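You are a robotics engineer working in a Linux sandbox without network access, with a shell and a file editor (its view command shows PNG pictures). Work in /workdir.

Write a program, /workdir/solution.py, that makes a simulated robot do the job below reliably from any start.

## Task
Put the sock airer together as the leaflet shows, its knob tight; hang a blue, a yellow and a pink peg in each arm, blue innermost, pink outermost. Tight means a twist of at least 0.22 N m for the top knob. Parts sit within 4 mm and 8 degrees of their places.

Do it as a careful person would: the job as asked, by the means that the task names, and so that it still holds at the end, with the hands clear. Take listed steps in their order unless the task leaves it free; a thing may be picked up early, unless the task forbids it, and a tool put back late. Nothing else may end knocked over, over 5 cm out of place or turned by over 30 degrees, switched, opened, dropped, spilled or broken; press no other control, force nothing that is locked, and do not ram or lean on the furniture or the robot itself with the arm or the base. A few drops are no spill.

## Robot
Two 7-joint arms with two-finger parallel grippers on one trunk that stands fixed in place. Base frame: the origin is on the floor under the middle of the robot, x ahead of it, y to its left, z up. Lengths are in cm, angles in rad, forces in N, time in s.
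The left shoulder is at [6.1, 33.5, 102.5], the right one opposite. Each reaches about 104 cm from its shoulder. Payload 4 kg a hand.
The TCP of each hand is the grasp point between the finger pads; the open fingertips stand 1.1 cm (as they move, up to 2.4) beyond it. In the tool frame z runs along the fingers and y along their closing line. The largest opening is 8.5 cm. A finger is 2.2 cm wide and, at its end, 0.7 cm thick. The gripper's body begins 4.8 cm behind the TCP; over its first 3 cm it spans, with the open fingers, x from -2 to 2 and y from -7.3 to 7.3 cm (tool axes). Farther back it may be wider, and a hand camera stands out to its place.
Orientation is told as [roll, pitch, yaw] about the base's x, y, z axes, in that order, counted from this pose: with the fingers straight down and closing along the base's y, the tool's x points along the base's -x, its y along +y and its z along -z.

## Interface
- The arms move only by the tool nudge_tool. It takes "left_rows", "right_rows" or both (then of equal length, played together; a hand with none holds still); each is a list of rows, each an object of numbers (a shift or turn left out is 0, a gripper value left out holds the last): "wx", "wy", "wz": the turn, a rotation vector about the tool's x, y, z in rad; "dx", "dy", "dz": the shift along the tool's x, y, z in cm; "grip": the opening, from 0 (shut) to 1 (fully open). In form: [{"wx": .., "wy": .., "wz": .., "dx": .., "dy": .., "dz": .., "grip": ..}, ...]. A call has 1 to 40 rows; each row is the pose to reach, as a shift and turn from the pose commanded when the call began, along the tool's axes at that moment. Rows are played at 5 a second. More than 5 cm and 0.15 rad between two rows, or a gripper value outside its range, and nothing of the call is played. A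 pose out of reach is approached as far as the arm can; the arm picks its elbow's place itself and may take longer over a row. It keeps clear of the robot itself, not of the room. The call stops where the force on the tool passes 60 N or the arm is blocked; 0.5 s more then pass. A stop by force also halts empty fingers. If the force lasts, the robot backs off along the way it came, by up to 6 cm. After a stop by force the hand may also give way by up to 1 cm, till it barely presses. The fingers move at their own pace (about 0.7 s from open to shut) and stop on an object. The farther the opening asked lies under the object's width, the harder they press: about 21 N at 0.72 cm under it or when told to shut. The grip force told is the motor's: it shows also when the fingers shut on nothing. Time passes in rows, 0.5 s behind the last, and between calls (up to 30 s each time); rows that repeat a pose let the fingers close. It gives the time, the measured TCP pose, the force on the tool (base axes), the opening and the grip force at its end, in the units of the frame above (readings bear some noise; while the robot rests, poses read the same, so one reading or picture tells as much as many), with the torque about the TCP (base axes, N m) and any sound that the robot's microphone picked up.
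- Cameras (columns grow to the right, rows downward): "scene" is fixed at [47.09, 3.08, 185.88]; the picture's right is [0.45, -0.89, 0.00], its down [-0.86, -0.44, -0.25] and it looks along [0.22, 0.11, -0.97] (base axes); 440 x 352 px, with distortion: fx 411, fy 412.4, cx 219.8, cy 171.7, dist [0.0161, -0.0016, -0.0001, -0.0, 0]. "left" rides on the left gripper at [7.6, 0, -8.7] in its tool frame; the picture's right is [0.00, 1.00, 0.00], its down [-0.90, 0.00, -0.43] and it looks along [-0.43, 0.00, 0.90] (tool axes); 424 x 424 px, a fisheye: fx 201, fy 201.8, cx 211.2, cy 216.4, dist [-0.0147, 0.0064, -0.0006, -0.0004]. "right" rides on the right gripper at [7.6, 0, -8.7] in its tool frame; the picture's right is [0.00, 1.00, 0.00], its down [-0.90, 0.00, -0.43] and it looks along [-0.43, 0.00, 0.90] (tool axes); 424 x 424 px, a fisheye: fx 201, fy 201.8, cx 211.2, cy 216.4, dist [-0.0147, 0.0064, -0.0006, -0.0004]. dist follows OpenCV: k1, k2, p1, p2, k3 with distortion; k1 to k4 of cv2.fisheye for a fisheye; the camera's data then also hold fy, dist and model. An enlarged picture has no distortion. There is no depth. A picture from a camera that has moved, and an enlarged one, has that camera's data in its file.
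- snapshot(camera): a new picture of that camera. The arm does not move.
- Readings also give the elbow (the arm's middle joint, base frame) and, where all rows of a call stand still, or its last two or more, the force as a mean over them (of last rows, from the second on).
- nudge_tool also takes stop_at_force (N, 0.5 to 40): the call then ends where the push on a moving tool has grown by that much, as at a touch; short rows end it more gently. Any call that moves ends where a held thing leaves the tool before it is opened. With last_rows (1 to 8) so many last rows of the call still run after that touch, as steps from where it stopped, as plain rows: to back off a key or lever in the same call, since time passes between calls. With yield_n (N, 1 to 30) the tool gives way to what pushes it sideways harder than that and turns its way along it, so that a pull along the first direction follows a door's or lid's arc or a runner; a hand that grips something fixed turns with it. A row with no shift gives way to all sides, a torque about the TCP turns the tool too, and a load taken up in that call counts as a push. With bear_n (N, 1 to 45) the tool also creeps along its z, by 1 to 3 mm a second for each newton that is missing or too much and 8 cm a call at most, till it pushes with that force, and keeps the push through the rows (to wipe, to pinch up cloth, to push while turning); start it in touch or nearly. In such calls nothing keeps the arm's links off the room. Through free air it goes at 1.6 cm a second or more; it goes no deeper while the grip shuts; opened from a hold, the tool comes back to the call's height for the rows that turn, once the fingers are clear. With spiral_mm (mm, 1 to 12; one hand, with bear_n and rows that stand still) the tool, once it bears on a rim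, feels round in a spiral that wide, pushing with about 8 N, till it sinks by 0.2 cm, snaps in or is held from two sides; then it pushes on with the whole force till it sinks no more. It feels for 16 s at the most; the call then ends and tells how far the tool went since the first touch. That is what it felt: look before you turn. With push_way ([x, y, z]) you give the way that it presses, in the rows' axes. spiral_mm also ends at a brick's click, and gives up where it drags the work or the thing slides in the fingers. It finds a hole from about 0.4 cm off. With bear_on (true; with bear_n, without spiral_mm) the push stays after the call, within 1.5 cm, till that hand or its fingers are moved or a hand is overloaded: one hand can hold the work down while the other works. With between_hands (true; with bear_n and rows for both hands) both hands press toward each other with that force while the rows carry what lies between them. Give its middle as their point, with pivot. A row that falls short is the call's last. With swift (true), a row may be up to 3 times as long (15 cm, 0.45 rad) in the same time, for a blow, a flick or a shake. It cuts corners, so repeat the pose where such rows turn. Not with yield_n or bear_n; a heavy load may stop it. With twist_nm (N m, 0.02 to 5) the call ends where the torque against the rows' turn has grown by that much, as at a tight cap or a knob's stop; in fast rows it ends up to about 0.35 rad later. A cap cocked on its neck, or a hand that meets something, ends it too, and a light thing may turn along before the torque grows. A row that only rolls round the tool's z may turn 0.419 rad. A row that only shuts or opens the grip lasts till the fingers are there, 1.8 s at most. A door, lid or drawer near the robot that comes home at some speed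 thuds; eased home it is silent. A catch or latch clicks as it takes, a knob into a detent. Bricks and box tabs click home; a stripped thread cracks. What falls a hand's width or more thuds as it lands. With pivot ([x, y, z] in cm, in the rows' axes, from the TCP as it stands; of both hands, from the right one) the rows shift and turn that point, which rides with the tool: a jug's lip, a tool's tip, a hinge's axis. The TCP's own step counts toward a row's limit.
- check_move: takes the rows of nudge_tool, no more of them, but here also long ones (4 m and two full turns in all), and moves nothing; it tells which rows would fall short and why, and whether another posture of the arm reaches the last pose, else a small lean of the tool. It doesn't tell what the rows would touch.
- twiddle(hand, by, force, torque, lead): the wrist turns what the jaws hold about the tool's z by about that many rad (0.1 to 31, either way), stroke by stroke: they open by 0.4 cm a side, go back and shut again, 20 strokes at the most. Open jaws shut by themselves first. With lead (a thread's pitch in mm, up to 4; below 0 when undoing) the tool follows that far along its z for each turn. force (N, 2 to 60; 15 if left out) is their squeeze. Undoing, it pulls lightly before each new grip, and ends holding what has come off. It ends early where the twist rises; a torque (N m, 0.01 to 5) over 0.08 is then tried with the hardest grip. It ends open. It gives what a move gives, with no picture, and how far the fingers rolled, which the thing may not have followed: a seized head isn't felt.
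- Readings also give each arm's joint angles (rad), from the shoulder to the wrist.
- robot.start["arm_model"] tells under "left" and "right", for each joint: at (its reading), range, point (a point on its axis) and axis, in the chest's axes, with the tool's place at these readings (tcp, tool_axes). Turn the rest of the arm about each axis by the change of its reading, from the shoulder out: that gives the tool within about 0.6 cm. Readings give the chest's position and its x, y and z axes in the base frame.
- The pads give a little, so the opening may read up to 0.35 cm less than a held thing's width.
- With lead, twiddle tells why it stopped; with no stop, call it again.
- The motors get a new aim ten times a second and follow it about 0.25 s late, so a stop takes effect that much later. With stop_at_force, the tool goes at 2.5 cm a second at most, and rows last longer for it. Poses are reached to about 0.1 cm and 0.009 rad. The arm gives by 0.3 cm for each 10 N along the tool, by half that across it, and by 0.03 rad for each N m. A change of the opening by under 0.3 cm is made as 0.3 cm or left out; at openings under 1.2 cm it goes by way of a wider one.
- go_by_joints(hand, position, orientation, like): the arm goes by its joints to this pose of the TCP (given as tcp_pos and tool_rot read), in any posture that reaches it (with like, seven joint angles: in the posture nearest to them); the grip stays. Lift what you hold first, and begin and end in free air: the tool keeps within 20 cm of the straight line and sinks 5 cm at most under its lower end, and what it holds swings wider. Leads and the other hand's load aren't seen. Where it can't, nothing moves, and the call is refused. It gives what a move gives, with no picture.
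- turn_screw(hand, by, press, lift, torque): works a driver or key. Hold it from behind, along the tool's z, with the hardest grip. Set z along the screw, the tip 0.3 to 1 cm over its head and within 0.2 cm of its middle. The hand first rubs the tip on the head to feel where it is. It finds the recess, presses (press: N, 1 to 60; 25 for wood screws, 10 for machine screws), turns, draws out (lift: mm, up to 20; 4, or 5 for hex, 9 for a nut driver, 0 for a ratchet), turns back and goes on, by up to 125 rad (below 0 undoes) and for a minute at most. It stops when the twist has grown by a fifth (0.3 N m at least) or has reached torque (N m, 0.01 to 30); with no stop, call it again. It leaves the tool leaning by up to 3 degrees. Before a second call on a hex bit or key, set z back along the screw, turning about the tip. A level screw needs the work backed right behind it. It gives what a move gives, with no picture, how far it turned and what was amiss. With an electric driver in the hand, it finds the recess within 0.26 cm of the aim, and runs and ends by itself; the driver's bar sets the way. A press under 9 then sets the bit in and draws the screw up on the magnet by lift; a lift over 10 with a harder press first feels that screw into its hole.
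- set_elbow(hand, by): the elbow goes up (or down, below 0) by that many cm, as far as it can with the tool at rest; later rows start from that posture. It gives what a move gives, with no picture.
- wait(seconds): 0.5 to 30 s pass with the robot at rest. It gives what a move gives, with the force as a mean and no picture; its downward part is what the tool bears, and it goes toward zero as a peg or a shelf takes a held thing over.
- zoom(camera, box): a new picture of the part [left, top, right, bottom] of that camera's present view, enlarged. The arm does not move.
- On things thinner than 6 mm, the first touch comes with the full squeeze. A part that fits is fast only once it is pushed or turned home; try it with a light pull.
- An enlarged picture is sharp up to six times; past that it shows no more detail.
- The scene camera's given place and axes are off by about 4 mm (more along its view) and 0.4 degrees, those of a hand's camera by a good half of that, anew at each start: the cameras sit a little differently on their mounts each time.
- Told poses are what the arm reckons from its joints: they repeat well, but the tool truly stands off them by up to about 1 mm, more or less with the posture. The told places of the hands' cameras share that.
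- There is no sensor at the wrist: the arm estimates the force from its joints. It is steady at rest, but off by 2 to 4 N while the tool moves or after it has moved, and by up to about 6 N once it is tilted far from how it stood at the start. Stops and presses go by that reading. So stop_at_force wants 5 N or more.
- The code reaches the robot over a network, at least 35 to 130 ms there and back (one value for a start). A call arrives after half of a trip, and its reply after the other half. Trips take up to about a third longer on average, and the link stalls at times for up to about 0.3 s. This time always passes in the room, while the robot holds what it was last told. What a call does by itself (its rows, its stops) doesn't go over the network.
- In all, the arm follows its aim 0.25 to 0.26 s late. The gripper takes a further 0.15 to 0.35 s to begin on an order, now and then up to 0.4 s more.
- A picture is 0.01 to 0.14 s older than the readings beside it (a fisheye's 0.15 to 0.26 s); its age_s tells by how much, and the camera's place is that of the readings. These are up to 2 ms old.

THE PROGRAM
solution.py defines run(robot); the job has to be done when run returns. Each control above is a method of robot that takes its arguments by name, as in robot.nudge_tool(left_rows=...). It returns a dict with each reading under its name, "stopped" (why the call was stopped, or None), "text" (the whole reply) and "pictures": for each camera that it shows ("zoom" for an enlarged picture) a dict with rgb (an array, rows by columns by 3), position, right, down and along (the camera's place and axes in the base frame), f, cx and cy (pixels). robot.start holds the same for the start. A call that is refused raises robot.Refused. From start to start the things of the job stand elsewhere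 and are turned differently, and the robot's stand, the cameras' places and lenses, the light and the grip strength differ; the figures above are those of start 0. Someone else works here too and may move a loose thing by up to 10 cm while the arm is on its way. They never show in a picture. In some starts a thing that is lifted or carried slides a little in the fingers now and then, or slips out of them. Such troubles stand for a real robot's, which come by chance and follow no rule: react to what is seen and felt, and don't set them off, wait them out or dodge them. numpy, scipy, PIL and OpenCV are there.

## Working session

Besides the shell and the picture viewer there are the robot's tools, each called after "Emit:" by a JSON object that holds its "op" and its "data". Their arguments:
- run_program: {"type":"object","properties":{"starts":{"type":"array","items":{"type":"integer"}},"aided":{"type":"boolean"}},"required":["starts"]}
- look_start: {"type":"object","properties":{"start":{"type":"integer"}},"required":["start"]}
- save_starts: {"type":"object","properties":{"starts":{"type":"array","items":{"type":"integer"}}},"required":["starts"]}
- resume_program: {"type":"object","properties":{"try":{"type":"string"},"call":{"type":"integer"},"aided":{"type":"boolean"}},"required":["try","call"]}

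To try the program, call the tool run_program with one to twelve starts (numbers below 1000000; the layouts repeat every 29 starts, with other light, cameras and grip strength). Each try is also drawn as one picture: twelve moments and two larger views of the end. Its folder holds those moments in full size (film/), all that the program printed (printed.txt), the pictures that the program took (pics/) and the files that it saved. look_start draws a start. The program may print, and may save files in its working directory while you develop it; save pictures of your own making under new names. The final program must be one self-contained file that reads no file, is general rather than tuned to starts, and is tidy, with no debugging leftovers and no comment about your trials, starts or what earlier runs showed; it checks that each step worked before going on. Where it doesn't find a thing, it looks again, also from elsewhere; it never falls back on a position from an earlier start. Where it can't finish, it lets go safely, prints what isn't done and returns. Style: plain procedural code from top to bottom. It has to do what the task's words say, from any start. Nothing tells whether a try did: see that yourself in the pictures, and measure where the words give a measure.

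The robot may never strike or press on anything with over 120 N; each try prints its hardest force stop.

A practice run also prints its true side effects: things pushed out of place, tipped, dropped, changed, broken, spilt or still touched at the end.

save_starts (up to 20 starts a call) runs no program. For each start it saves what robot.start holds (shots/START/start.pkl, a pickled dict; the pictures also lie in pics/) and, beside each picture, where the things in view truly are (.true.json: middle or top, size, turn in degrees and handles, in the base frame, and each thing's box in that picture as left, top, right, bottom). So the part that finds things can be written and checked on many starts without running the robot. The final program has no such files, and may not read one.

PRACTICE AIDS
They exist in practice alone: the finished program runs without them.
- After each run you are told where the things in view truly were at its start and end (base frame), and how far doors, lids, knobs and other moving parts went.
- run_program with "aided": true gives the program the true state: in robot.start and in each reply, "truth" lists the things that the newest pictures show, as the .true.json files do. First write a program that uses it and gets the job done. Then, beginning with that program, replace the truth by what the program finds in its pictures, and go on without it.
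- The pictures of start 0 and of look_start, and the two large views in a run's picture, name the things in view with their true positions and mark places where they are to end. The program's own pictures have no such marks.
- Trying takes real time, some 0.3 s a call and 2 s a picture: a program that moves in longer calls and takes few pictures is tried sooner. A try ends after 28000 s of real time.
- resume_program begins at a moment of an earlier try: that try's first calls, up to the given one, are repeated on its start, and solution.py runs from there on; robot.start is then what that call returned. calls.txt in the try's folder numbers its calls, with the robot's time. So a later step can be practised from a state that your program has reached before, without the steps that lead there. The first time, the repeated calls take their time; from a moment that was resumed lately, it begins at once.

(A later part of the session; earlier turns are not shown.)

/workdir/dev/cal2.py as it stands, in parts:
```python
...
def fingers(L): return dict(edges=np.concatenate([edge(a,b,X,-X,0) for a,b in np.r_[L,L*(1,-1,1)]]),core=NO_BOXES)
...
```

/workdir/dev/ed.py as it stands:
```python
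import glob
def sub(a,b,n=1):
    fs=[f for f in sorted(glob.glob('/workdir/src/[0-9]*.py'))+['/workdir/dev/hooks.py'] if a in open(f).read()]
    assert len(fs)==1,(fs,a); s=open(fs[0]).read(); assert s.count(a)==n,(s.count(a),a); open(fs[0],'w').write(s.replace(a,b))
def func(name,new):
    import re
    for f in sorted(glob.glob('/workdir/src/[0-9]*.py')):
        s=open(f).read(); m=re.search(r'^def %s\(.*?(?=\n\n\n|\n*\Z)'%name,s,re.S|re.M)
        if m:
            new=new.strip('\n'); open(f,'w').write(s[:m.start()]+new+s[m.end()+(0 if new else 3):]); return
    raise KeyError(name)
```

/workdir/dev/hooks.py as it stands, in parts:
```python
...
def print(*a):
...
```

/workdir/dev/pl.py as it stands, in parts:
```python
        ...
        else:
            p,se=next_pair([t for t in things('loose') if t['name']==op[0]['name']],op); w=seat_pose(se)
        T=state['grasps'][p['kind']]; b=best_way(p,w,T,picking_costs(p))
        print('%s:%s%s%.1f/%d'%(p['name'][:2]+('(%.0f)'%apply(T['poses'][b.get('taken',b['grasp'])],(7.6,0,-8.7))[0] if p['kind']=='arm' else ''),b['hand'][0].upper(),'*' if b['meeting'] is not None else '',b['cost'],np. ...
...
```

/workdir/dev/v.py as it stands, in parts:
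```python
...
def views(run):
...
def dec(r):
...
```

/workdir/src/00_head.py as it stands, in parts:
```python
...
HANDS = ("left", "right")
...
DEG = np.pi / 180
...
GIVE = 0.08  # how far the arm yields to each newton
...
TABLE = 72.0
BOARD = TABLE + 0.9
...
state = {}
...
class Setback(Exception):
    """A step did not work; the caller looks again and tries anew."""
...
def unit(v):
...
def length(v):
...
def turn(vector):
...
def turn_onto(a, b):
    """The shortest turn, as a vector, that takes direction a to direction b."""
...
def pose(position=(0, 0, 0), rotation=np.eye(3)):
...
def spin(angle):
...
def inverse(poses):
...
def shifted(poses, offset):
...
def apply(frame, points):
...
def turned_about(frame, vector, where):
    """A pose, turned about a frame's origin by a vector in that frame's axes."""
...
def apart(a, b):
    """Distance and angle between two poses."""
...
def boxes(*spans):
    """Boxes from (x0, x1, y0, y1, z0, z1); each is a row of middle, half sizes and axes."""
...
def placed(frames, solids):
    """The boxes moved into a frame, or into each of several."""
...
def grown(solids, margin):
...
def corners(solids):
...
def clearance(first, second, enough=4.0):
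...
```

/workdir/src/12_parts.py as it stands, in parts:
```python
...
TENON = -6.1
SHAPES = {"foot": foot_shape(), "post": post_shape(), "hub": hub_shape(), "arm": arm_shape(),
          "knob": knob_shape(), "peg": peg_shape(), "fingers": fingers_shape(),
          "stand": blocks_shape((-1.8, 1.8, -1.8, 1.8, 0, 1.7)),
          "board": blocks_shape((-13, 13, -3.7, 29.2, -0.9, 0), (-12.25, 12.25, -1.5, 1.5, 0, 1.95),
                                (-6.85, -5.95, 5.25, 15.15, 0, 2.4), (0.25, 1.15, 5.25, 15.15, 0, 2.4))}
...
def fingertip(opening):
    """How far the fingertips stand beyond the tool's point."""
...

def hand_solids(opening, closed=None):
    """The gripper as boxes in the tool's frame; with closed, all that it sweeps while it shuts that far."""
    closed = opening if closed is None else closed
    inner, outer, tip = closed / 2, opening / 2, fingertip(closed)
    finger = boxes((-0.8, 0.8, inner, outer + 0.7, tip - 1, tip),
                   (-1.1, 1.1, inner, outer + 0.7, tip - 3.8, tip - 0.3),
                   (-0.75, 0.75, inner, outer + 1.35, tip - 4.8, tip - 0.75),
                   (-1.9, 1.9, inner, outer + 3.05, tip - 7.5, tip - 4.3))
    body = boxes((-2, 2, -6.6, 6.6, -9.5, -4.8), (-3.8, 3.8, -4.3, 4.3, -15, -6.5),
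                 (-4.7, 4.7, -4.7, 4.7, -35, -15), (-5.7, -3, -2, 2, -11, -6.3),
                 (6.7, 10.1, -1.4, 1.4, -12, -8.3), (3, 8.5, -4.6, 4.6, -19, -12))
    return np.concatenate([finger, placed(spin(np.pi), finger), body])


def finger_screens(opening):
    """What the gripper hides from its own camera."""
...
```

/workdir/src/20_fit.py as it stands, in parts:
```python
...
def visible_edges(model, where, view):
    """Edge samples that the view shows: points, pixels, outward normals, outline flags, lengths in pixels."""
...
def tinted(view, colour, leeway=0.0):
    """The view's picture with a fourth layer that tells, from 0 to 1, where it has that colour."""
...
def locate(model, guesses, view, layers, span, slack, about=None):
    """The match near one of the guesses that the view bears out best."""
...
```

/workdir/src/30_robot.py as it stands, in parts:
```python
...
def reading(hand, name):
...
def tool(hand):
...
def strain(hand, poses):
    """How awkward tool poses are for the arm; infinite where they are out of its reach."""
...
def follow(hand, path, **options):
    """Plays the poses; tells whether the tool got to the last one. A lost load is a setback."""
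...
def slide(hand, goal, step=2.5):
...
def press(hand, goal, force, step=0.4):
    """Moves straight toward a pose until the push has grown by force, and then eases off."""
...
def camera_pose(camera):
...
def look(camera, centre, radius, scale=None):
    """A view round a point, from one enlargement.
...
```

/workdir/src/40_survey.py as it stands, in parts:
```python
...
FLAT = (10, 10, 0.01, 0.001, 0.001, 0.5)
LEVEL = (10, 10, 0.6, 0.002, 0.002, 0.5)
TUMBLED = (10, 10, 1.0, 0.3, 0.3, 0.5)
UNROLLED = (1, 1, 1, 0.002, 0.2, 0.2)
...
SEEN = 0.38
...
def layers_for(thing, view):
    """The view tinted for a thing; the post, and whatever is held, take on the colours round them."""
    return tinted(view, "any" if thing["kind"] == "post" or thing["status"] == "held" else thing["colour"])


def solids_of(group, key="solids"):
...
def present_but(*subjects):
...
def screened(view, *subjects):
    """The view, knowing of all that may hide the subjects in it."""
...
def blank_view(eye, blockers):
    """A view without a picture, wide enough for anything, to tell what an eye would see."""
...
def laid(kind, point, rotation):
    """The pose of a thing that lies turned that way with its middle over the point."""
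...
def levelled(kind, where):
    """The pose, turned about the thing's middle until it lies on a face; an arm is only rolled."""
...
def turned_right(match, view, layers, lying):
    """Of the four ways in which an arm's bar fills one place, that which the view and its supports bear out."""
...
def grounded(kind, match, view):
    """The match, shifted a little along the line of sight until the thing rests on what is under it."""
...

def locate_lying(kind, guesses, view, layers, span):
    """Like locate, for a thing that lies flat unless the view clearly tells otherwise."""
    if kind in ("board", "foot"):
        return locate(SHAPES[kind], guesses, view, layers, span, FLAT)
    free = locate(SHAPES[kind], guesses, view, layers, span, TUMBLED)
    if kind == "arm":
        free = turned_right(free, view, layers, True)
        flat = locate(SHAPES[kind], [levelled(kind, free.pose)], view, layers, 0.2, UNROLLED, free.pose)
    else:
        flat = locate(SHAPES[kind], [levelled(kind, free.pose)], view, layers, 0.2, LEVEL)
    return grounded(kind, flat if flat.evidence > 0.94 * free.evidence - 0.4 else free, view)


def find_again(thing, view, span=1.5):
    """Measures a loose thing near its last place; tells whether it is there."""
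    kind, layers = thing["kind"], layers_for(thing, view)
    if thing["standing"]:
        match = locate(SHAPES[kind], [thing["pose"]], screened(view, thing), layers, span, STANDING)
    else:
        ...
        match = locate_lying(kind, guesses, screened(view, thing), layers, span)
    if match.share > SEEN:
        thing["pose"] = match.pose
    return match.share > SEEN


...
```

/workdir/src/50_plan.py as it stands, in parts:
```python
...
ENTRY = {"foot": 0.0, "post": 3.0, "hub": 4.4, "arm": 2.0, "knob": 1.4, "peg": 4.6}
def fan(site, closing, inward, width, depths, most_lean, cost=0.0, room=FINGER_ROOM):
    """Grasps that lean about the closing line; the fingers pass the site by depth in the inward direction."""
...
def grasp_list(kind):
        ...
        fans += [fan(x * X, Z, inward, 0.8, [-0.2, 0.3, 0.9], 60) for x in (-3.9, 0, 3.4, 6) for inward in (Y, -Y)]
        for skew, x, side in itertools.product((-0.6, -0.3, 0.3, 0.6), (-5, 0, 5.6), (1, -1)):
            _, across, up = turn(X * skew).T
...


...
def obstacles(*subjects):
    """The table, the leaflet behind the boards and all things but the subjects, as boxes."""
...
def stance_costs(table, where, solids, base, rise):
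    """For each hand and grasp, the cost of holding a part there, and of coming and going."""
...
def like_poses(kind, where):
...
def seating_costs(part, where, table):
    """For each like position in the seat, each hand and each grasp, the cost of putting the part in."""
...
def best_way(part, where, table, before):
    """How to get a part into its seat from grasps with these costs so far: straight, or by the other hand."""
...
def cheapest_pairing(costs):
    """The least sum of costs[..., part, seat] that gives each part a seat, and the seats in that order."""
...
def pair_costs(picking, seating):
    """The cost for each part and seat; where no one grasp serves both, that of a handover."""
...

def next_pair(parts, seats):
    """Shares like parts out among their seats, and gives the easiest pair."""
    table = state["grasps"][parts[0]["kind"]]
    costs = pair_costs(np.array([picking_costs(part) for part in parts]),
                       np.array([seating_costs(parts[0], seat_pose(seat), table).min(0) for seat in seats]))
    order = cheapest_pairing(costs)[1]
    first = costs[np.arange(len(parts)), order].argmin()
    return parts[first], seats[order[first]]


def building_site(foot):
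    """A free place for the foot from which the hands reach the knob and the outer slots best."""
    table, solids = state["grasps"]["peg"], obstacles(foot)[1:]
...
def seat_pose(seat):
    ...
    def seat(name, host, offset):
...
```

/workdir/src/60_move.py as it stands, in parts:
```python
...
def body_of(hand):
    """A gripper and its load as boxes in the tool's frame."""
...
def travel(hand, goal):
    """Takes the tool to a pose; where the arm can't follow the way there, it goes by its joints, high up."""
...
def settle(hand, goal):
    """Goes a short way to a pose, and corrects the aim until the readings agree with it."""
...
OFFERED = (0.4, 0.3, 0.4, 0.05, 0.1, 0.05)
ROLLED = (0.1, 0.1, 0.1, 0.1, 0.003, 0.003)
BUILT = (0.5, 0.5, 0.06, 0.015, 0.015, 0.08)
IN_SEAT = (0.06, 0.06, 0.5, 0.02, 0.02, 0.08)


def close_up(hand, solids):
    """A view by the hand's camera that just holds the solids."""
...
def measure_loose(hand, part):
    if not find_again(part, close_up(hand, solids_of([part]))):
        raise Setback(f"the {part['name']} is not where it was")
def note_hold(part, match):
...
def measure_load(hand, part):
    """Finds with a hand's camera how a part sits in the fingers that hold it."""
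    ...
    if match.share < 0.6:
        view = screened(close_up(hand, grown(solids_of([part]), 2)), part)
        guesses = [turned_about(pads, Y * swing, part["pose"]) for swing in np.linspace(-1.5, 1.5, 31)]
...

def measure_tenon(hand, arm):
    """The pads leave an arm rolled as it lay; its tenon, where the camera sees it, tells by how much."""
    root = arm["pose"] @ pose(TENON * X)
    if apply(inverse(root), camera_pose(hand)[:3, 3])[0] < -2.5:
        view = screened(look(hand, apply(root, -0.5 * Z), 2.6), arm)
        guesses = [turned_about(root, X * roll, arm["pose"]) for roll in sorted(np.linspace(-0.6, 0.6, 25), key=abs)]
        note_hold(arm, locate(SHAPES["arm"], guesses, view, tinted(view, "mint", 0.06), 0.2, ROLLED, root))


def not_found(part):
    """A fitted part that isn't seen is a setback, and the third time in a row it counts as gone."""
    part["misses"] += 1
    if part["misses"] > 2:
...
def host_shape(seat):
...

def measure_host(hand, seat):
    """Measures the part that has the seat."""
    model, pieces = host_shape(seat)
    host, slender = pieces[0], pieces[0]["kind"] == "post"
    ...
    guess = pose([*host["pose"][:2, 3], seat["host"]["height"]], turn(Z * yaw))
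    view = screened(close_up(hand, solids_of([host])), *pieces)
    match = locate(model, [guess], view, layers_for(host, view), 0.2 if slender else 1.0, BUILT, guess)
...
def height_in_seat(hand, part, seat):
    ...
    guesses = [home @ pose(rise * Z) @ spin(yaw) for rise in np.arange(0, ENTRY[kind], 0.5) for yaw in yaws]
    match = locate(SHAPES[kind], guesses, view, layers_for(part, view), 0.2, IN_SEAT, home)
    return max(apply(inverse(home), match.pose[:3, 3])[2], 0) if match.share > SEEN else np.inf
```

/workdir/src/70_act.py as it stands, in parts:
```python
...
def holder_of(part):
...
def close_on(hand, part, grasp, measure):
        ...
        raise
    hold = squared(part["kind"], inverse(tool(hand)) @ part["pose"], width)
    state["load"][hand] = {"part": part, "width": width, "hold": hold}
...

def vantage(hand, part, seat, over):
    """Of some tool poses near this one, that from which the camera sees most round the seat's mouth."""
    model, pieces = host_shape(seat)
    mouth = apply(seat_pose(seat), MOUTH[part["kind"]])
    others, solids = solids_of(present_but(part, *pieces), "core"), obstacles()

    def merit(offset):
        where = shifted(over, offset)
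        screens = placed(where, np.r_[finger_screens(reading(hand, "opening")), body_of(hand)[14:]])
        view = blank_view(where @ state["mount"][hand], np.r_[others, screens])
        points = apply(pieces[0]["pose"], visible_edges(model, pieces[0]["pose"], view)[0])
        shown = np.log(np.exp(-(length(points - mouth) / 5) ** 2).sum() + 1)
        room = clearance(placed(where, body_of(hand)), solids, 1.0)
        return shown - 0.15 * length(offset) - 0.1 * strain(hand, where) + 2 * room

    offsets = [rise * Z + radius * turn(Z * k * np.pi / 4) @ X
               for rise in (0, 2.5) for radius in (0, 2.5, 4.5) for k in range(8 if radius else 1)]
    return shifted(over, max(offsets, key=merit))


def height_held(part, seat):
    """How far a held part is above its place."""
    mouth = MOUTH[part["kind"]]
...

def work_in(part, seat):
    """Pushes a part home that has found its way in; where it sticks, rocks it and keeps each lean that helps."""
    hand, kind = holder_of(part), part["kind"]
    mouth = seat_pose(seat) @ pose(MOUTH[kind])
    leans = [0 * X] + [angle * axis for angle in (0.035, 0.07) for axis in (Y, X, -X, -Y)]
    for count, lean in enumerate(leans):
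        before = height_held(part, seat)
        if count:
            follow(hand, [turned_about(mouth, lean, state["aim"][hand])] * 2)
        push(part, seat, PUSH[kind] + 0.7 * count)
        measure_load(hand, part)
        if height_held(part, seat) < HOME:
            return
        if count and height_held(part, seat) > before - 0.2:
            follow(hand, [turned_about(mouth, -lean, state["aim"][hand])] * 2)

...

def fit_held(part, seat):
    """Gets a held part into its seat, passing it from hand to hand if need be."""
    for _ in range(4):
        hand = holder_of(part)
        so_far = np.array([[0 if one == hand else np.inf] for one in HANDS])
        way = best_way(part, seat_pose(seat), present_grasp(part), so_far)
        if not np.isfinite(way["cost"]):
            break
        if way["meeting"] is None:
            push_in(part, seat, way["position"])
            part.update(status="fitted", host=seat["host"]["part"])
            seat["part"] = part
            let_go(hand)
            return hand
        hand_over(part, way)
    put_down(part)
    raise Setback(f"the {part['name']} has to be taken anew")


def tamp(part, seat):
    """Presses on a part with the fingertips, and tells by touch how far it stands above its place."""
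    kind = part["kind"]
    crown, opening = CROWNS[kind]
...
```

View /workdir/pics/a.png

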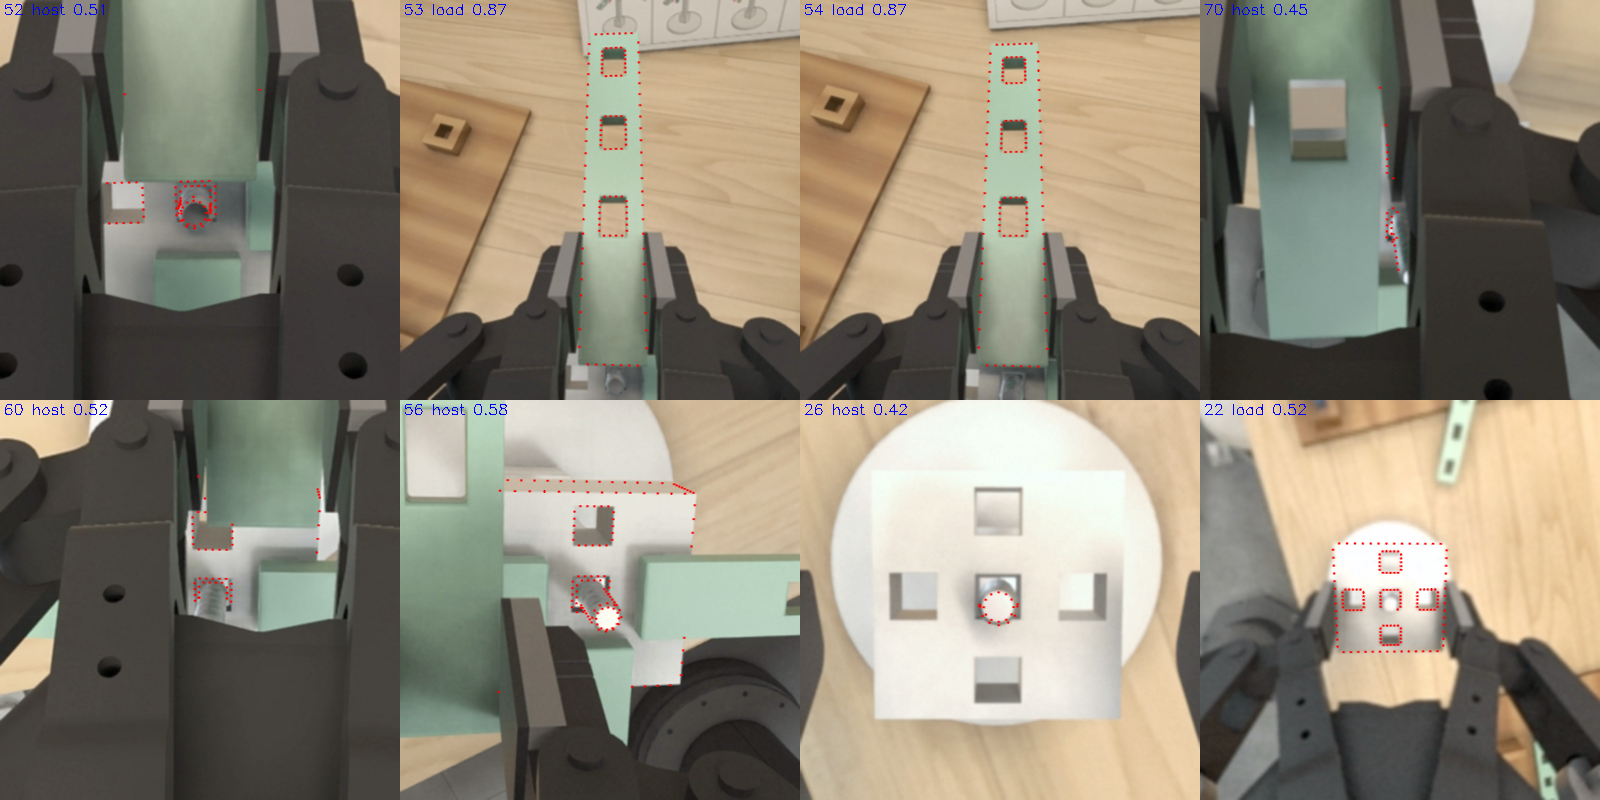

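```bash
cd /workdir && python - <<'E'
import sys; sys.path.insert(0,'dev')
from ed import *
func('hand_solids','''
def hand_solids(opening, closed=None):
    """The gripper as boxes in the tool's frame; with closed, all that it sweeps as it comes and shuts that far."""
    closed, back = (opening, 0) if closed is None else (closed, 6)
    inner, outer, tip = closed / 2, opening / 2, fingertip(closed)
    finger = boxes((-0.8, 0.8, inner, outer + 0.7, tip - 1, tip),
                   (-1.1, 1.1, inner, outer + 0.7, tip - 3.8, tip - 0.3),
                   (-0.75, 0.75, inner, outer + 1.35, tip - 4.8, tip - 0.75),
                   (-1.9, 1.9, inner, outer + 3.05, tip - 7.5, tip - 4.3))
    body = boxes((-2, 2, -6.6, 6.6, -9.5 - back, -4.8), (-3.8, 3.8, -4.3, 4.3, -15, -6.5),
                 (-4.7, 4.7, -4.7, 4.7, -35, -15), (-5.7, -3, -2, 2, -11 - back, -6.3),
                 (6.7, 10.1, -1.4, 1.4, -12 - back, -8.3), (3, 8.5, -4.6, 4.6, -19 - back, -12))
    return np.concatenate([finger, placed(spin(np.pi), finger), body])
''')
sub('''        for skew, x, side in itertools''','''        fans += [fan(TENON * X - 1.5 * Z, *way, 1.0, [0.45], 45, 1.0) for way in sideways + [(X, Z), (Y, Z)]]
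        for skew, x, side in itertools''')
func('squared','''
def squared(kind, hold, way, width):
    """How a part lies in the tool's frame once the pads have pressed it flat and to the middle."""
    closing = hold[1, :3]
    face = np.sign(closing) * (np.abs(closing) == np.abs(closing).max())
    if kind == "knob" or (kind == "arm" and width > 2):
        face = unit(closing * ((1, 1, 0) if kind == "knob" else (0, 1, 1)))
    hold = turned_about(pose((fingertip(width) - 0.7) * Z), turn_onto(hold[:3, :3] @ face, Y), hold)
    return shifted(hold, -apply(hold @ way, (fingertip(width) - 0.7) * Z)[1] * Y)
''')
sub('''inverse(tool(hand)) @ part["pose"], width)''','''inverse(tool(hand)) @ part["pose"], way, width)''')
func('picking_costs','''
def picking_costs(part, solids=None):
    table = state["grasps"][part["kind"]]
    lean = np.arccos(np.clip(-(part["pose"] @ table["poses"])[:, 2, 2], -1, 1))
    base = np.where(lean < 85 * DEG, table["holding"] + part["shunned"] + (lean / (70 * DEG)) ** 2, np.inf)
    return stance_costs(table, part["pose"], obstacles(part) if solids is None else solids, base, 3)
''')
func('next_pair','''
def next_pair(parts, seats):
    """Shares like parts out among their seats, and gives the pair that gains least by waiting."""
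    kind, homes = parts[0]["kind"], [seat_pose(seat) for seat in seats]
    seating = np.array([seating_costs(parts[0], home, state["grasps"][kind]).min(0) for home in homes])
    in_the_end = np.r_[obstacles(*parts), placed(homes, SHAPES[kind]["solids"])]
    now, later = (pair_costs(np.array([picking_costs(part, solids) for part in parts]), seating)
                  for solids in (None, in_the_end))
    order = cheapest_pairing(now)[1]
    first = (now - 0.8 * later)[np.arange(len(parts)), order].argmin()
    return parts[first], seats[order[first]]
''')
func('locate_lying','''
def locate_lying(kind, guesses, view, layers, span):
    """Like locate, for a thing that lies flat unless the view clearly tells otherwise."""
    model = SHAPES[kind]
    if kind in ("board", "foot"):
        return locate(model, guesses, view, layers, span, FLAT)
    free = locate(model, guesses, view, layers, span, TUMBLED)
    if kind == "arm":
        free = turned_right(free, view, layers, True)
        flat = grounded(kind, locate(model, [levelled(kind, free.pose)], view, layers, 0.2, UNROLLED, free.pose), view)
    else:
        level = levelled(kind, free.pose)
        sight = apply(level, model["middle"]) - view["pose"][:3, 3]
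        lowest = corners(placed(level, model["solids"]))[..., 2].min()
        guesses = [shifted(level, sight * (ground - lowest) / sight[2]) for ground in (BOARD, TABLE)]
        flat = locate(model, guesses, view, layers, 0.3, FLAT)
    return flat if flat.evidence > 0.94 * free.evidence - 0.4 else grounded(kind, free, view)
''')
sub('''LEVEL = (10, 10, 0.6, 0.002, 0.002, 0.5)
''','')
sub('''    if match.share > SEEN:
        thing["pose"] = match.pose
    return match.share > SEEN
''','''    moved = length(apply(match.pose, SHAPES[kind]["middle"]) - apply(thing["pose"], SHAPES[kind]["middle"])) > 0.7
    found = match.share > SEEN + 0.17 * moved
    if found:
        thing["pose"] = match.pose
    return found
''')
sub('''    return tinted(view, "any" if thing["kind"] == "post" or thing["status"] == "held" else thing["colour"])''',
'''    if thing["kind"] == "post" or thing["status"] == "held":
        return tinted(view, "any")
    return tinted(view, thing["colour"], 0.1 if thing["kind"] == "knob" else 0.02)''')
func('close_up','''
def close_up(hand, thing, wider=0.0):
    """A view by the hand's camera that just holds a thing, or is wider by an angle."""
    eye, solids = camera_pose(hand)[:3, 3], solids_of([thing])
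    rays = unit(corners(grown(solids, 1.0)).reshape(-1, 3) - eye)
    outermost = rays[(rays @ rays.mean(0)).argmin()]
    centre = unit(outermost + rays[(rays @ outermost).argmin()])
    angle = max(0.9 * np.arccos((rays @ centre).min()), 3.8 / length(corners(solids) - eye).min())
    return look(hand, eye + centre, np.tan(min(angle + wider, 0.75)))
''')
sub("close_up(hand, grown(solids_of([part]), 2))","close_up(hand, part, 0.2)")
sub("close_up(hand, solids_of([part]))","close_up(hand, part)",3)
sub("close_up(hand, solids_of([host]))","close_up(hand, host)")
sub('''    if not find_again(part, close_up(hand, part)):
''','''    if not find_again(part, close_up(hand, part)):
        part["status"] = "missing"
''')
func('measure_tenon','''
def measure_tenon(hand, arm):
    """The pads leave an arm rolled as it lay; its tenon, where the camera sees it, tells by how much."""
    root = arm["pose"] @ pose(TENON * X)
    if apply(inverse(root), camera_pose(hand)[:3, 3])[0] < -2.5:
        view = screened(look(hand, apply(root, -0.5 * Z), 5.0), arm)
        view.update(rgb=view["rgb"][100:300, 100:300].copy(), centre=view["centre"] - 100)
        guesses = [turned_about(root, X * roll, arm["pose"]) for roll in (0, -0.07, 0.07)]
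        match = locate(SHAPES["arm"], guesses, view, tinted(view, "mint", 0.1), 0.2, ROLLED, root)
        if apart(match.pose, arm["pose"])[1] < 0.16:
            note_hold(arm, match)
''')
sub("ROLLED = (0.1, 0.1, 0.1, 0.1, 0.003, 0.003)","ROLLED = (0.1, 0.1, 0.1, 0.1, 0.01, 0.003)")
sub('''    measure_host(hand, seat)
    kind, home = part["kind"], seat_pose(seat)
''','''    measure_host(hand, seat["host"] if part["kind"] == "hub" else seat)
    kind, home = part["kind"], seat_pose(seat)
''')
sub('''layers_for(part, view), 0.2, IN_SEAT, home)''','''layers_for(part, view), 0.4, IN_SEAT, home)''')
sub("IN_SEAT = (0.06, 0.06, 0.5, 0.02, 0.02, 0.08)","IN_SEAT = (0.08, 0.08, 0.5, 0.02, 0.02, 0.08)")
func('vantage','''
def vantage(hand, part, seat, over):
    """Of some tool poses near this one, that from which the camera sees most round the seat's mouth."""
    model, pieces = host_shape(seat)
    mouth = apply(seat_pose(seat), MOUTH[part["kind"]])
    others, solids = solids_of(present_but(part, *pieces), "core"), obstacles()

    def merit(offset):
        where = shifted(over, offset)
        eye = where @ state["mount"][hand]
        glance = turn_onto(Z, unit(apply(inverse(eye), mouth)))
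        screens = placed(where, np.r_[finger_screens(reading(hand, "opening")), body_of(hand)[14:]])
        view = blank_view(eye @ pose(rotation=turn(glance)), np.r_[others, grown(screens, 0.15)])
        points, *_, lengths = visible_edges(model, pieces[0]["pose"], view)
        shown = np.log(lengths @ np.exp(-(length(apply(pieces[0]["pose"], points) - mouth) / 5) ** 2) + 0.01)
        room = clearance(placed(where, body_of(hand)), solids, 1.0)
        return shown - 0.1 * length(offset) - 0.1 * strain(hand, where) + 2 * room - 5 * max(length(glance) - 0.7, 0)

    offsets = [rise * Z + radius * turn(Z * k * np.pi / 6) @ X
               for rise in (0, 2.5) for radius in (0, 2.5, 5, 7.5, 10) for k in range(12 if radius else 1)]
    return shifted(over, max(offsets, key=merit))
''')
func('push','''
def askew(part, seat):
    return part["pose"][:3, 2] @ seat_pose(seat)[:3, 2] < np.cos(8 * DEG)


def push(part, seat, force, farthest=np.inf):
    """Pushes a held part down toward its place, and looks whether it has shifted in the fingers."""
    hand, depth = holder_of(part), min(max(height_held(part, seat), 0) + 0.3 + GIVE * force, farthest)
    press(hand, shifted(state["aim"][hand], -depth * Z), force, max(depth / 38, 0.2))
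    measure_load(hand, part)
''')
func('work_in','''
def work_in(part, seat):
    """Pushes a part home that has found its way in; where it sticks, rocks it and keeps each lean that helps."""
    hand, kind = holder_of(part), part["kind"]
    mouth = seat_pose(seat) @ pose(MOUTH[kind])
    push(part, seat, PUSH[kind])
    for count, lean in enumerate(angle * axis for angle in (0.035, 0.07) for axis in (Y, X, -X, -Y)):
        before = height_held(part, seat)
        if before < HOME or askew(part, seat):
            return
        follow(hand, [turned_about(mouth, lean, state["aim"][hand])] * 2)
        push(part, seat, PUSH[kind] + 0.7 * count)
        if height_held(part, seat) > max(before - 0.2, HOME):
            follow(hand, [turned_about(mouth, -lean, state["aim"][hand])] * 2)
''')
func('push_in','''
def push_in(part, seat, position, misses):
    """Brings a held part over its seat and pushes it in; after misses it aims a little aside."""
    hand, kind = holder_of(part), part["kind"]

    def tool_at(height):
        return shifted(like_poses(kind, seat_pose(seat))[position], height * Z) @ inverse(state["load"][hand]["hold"])

    travel(hand, vantage(hand, part, seat, tool_at(ENTRY[kind] + 1.3)))
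    measure_host(hand, seat)
    (inspect if misses else measure_load)(hand, part)
    if apart(tool_at(0), tool(hand))[1] > 0.25:
        return False
    if apart(tool_at(ENTRY[kind] + 1.3), tool(hand))[0] > 3:
        travel(hand, tool_at(ENTRY[kind] + 1.3))
        measure_load(hand, part)
    aside = 0.08 * np.sqrt(misses) * turn(2.4 * misses * Z) @ X
    settle(hand, shifted(tool_at(ENTRY[kind] + 0.5), aside))
    over = state["aim"][hand]
    # An arm that lands on the rim swings between the pads before the push is felt, so it goes only a short way.
    push(part, seat, TOUCH, 1.25 if kind == "arm" else np.inf)
    if kind != "knob" and 0.15 < height_held(part, seat) < ENTRY[kind] - 0.35 and not askew(part, seat):
        work_in(part, seat)
    if height_held(part, seat) < SECURE[kind] and not askew(part, seat):
        return True
    slide(hand, shifted(over, 0.5 * Z), 0.4)
    return False
''')
func('fit_held','''
def fit_held(part, seat):
    """Gets a held part into its seat, passing it from hand to hand if need be."""
    misses = 0
    for _ in range(9):
        hand = holder_of(part)
        so_far = np.array([[0 if one == hand else np.inf] for one in HANDS])
        way = best_way(part, seat_pose(seat), present_grasp(part), so_far)
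        if not np.isfinite(way["cost"]):
            break
        if way["meeting"] is not None:
            hand_over(part, way)
        elif push_in(part, seat, way["position"], misses):
            part.update(status="fitted", host=seat["host"]["part"])
            seat["part"] = part
            let_go(hand)
            return hand
        else:
            misses += 1
    put_down(part)
    raise Setback(f"the {part['name']} has to be taken anew")
''')
E
cat > dev/t6.py <<'E'
from v import *
state['things']=[]
for s in '0 1 3 5 8 13 15'.split():
    for n,r in views('020_start'+s).items():
        if r['tag']=='loose' and r['kind']=='knob':
            v=dec(r); g=laid('knob',apply(r['match'][2],SHAPES['knob']['middle']),levelled('knob',r['match'][2])[:3,:3]); o=''
            for lw in (0,.1,.2):
                m=locate_lying('knob',[g],v,tinted(v,'dark',lw),1.5); o+=' | q%.2f %s t%.0f'%(m.share,m.pose[:3,3].round(2),np.arccos(min(m.pose[2,2],1))/DEG)
            print(s,n,o)
E
cd dev; OMP_NUM_THREADS=1 python t6.py; export OMP_NUM_THREADS=1 OPENBLAS_NUM_THREADS=1; (timeout 550 python pl.py 3 6 8 11 13 15 > /tmp/a &  timeout 550 python pl.py 16 17 19 23 27 28 >/tmp/b; wait); sed 's/ bl:.*pi:/ /; s/site.*: fo/fo/' /tmp/a /tmp/b
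```

```text
0 68  | q0.79 [ 85.28 -29.1   72.9 ] t0 | q0.79 [ 85.28 -29.1   72.9 ] t0 | q0.79 [ 85.28 -29.1   72.9 ] t0
0 69  | q0.67 [ 85.28 -29.06  72.9 ] t0 | q0.67 [ 85.28 -29.06  72.9 ] t0 | q0.67 [ 85.28 -29.06  72.9 ] t0
1 61  | q0.60 [ 75.57 -26.54  72.94] t2 | q0.61 [ 75.57 -26.54  72.94] t2 | q0.68 [ 75.55 -26.56  72.98] t3
1 62  | q0.52 [ 75.59 -26.46  72.95] t2 | q0.53 [ 75.59 -26.46  72.95] t2 | q0.61 [ 75.58 -26.49  72.92] t1
5 77  | q0.80 [ 82.88 -21.99  72.9 ] t0 | q0.80 [ 82.88 -21.99  72.9 ] t0 | q0.80 [ 82.88 -21.99  72.9 ] t0
5 78  | q0.65 [ 82.91 -21.97  72.9 ] t0 | q0.65 [ 82.91 -21.97  72.9 ] t0 | q0.65 [ 82.91 -21.97  72.9 ] t0
8 68  | q0.80 [ 86.07 -29.13  72.9 ] t0 | q0.80 [ 86.07 -29.13  72.9 ] t0 | q0.80 [ 86.07 -29.13  72.9 ] t0
8 69  | q0.64 [ 86.04 -29.1   72.9 ] t0 | q0.64 [ 86.04 -29.1   72.9 ] t0 | q0.64 [ 86.04 -29.1   72.9 ] t0
13 65  | q0.43 [ 71.94 -23.75  72.95] t2 | q0.54 [ 71.99 -23.8   72.9 ] t0 | q0.66 [ 71.99 -23.8   72.9 ] t0
13 66  | q0.41 [ 72.11 -24.    72.85] t3 | q0.47 [ 72.11 -24.    72.85] t3 | q0.49 [ 72.04 -23.88  72.9 ] t0
13 68  | q0.39 [ 72.49 -22.59  72.  ] t0 | q0.58 [ 72.03 -23.83  72.9 ] t0 | q0.62 [ 72.03 -23.83  72.9 ] t0
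{'foot': 28, 'post': 452, 'hub': 472, 'arm': 2124, 'knob': 264, 'peg': 270} 1.0429770946502686
3 fo:R0.0/0 po:R1.3/30 hu:R0.1/1 ar(-13):R2.0/2 ar(-13):R1.5/3 ar(11):R*13.0/15 ar(-15):L*11.6/46 kn:R0.9/0 R2.0/15 6s
6 fo:L0.0/0 po:L0.1/0 hu:L0.8/15 ar(-15):L3.1/16 ar(-13):L1.5/1 ar(-13):L2.3/10 ar(-15):L2.7/21 kn:L1.3/0 L0.8/0 4s
8 fo:L0.8/15 po:L1.0/15 hu:R1.3/15 ar(-13):L1.5/11 ar(-6):R4.3/34 ar(-15):L*9.2/0 ar(-13):R*12.4/17 kn:R2.6/30 L1.9/15 5s
11 fo:L1.4/30 po:L1.4/15 hu:R1.0/8 ar(-15):L3.0/3 ar(-10):R3.1/14 ar(-17):L4.0/19 ar(-1):L4.9/17 kn:R2.0/15 L1.7/15 5s
13 fo:L1.1/15 po:L1.5/15 hu:R1.8/30 ar(-13):L2.0/14 ar(-10):L3.1/13 ar(-10):R4.2/28 ar(2):R*11.7/20 kn:R2.7/30 L1.7/15 6s
15 fo:L0.8/15 po:L1.8/30 hu:R3.3/45 ar(1):L4.0/7 ar(-16):R4.8/46 ar(-6):R5.8/38 ar(11):L*12.5/24 kn:R4.3/45 L2.5/30 6s
{'foot': 28, 'post': 452, 'hub': 472, 'arm': 2124, 'knob': 264, 'peg': 270} 1.182509183883667
16 fo:L1.0/30 po:L1.2/15 hu:R1.8/30 ar(-13):L1.5/7 ar(-13):L2.3/6 ar(-10):R3.4/13 ar(-1):R*10.5/15 kn:R2.1/15 L1.6/15 6s
17 fo:L0.0/0 po:L1.6/30 hu:R1.7/30 ar(-13):L2.1/1 ar(-15):L4.0/16 ar(-10):L4.2/14 ar(-15):R*9.7/40 kn:R2.6/30 L2.1/15 6s
19 fo:L0.0/0 po:L0.1/0 hu:L0.6/1 ar(-13):L1.9/2 ar(-10):L2.8/12 ar(-15):L2.7/16 ar(-13):R*10.6/15 kn:L2.1/15 L0.8/0 5s
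23 fo:L0.0/0 po:L0.8/15 hu:R1.9/30 ar(-17):L3.8/31 ar(-10):R3.2/31 ar(-15):L*10.8/15 ar(-15):L*9.0/41 kn:R2.7/30 L2.0/15 6s
27 fo:R0.0/0 po:R1.0/30 hu:R0.1/0 ar(2):R3.8/3 ar(-13):R2.0/1 ar(9):R*12.9/1 ar(5):R*20.8/42 kn:R0.9/0 R1.7/15 6s
28 fo:L0.8/15 po:L1.8/30 hu:R2.1/30 ar(-13):L1.8/5 ar(-17):R9.4/20 ar(-9):L7.4/27 ar(-11):R*14.0/50 kn:R2.7/30 L3.0/30 5s
```

```bash
cd /workdir; ls; ls src dev runs | head -100; wc -l src/*; df -h . | tail -1
```

```text
dev
pics
runs
shots
solution.py
src
start0
dev:
build.py
c1.py
c2.py
cal.py
cal2.py
col.py
dimlib.py
dims.py
dims2.py
dims3.py
ed.py
hooks.py
kin_test.py
lg
lib.py
meas.py
mont.py
pl.py
st.py
sv.py
t1.py
t2.py
t3.py
t4.py
t5.py
t6.py
tab.py
v.py
x1.py
x2.py
x3.py
x4.py
x5.py
x6.py
x7.py
x8.py
x9.py
x_base.py
zshow.py

runs:
003_start0
004_start0
005_start0
006_start1
007_start1
008_start1
009_start1
010_start1
011_start1
012_start1
013_start1
014_start1
015_start1
016_start0
016_start19
016_start3
016_start8
017_start11
017_start13
017_start15
017_start16
017_start17
017_start19
017_start23
017_start27
017_start28
017_start3
017_start6
017_start8
019_start0
019_start1
019_start2
019_start4
019_start5
019_start7
020_start0
020_start1
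020_start13
020_start15
020_start2
020_start23
020_start3
020_start4
020_start5
020_start8

src:
00_head.py
10_models.py
12_parts.py
20_fit.py
30_robot.py
40_survey.py
50_plan.py
60_move.py
70_act.py
  163 src/00_head.py
   47 src/10_models.py
  114 src/12_parts.py
  171 src/20_fit.py
  259 src/30_robot.py
  278 src/40_survey.py
  268 src/50_plan.py
  202 src/60_move.py
  438 src/70_act.py
 1940 total
/dev/vda        252G  2.7G   79G   4% /
```

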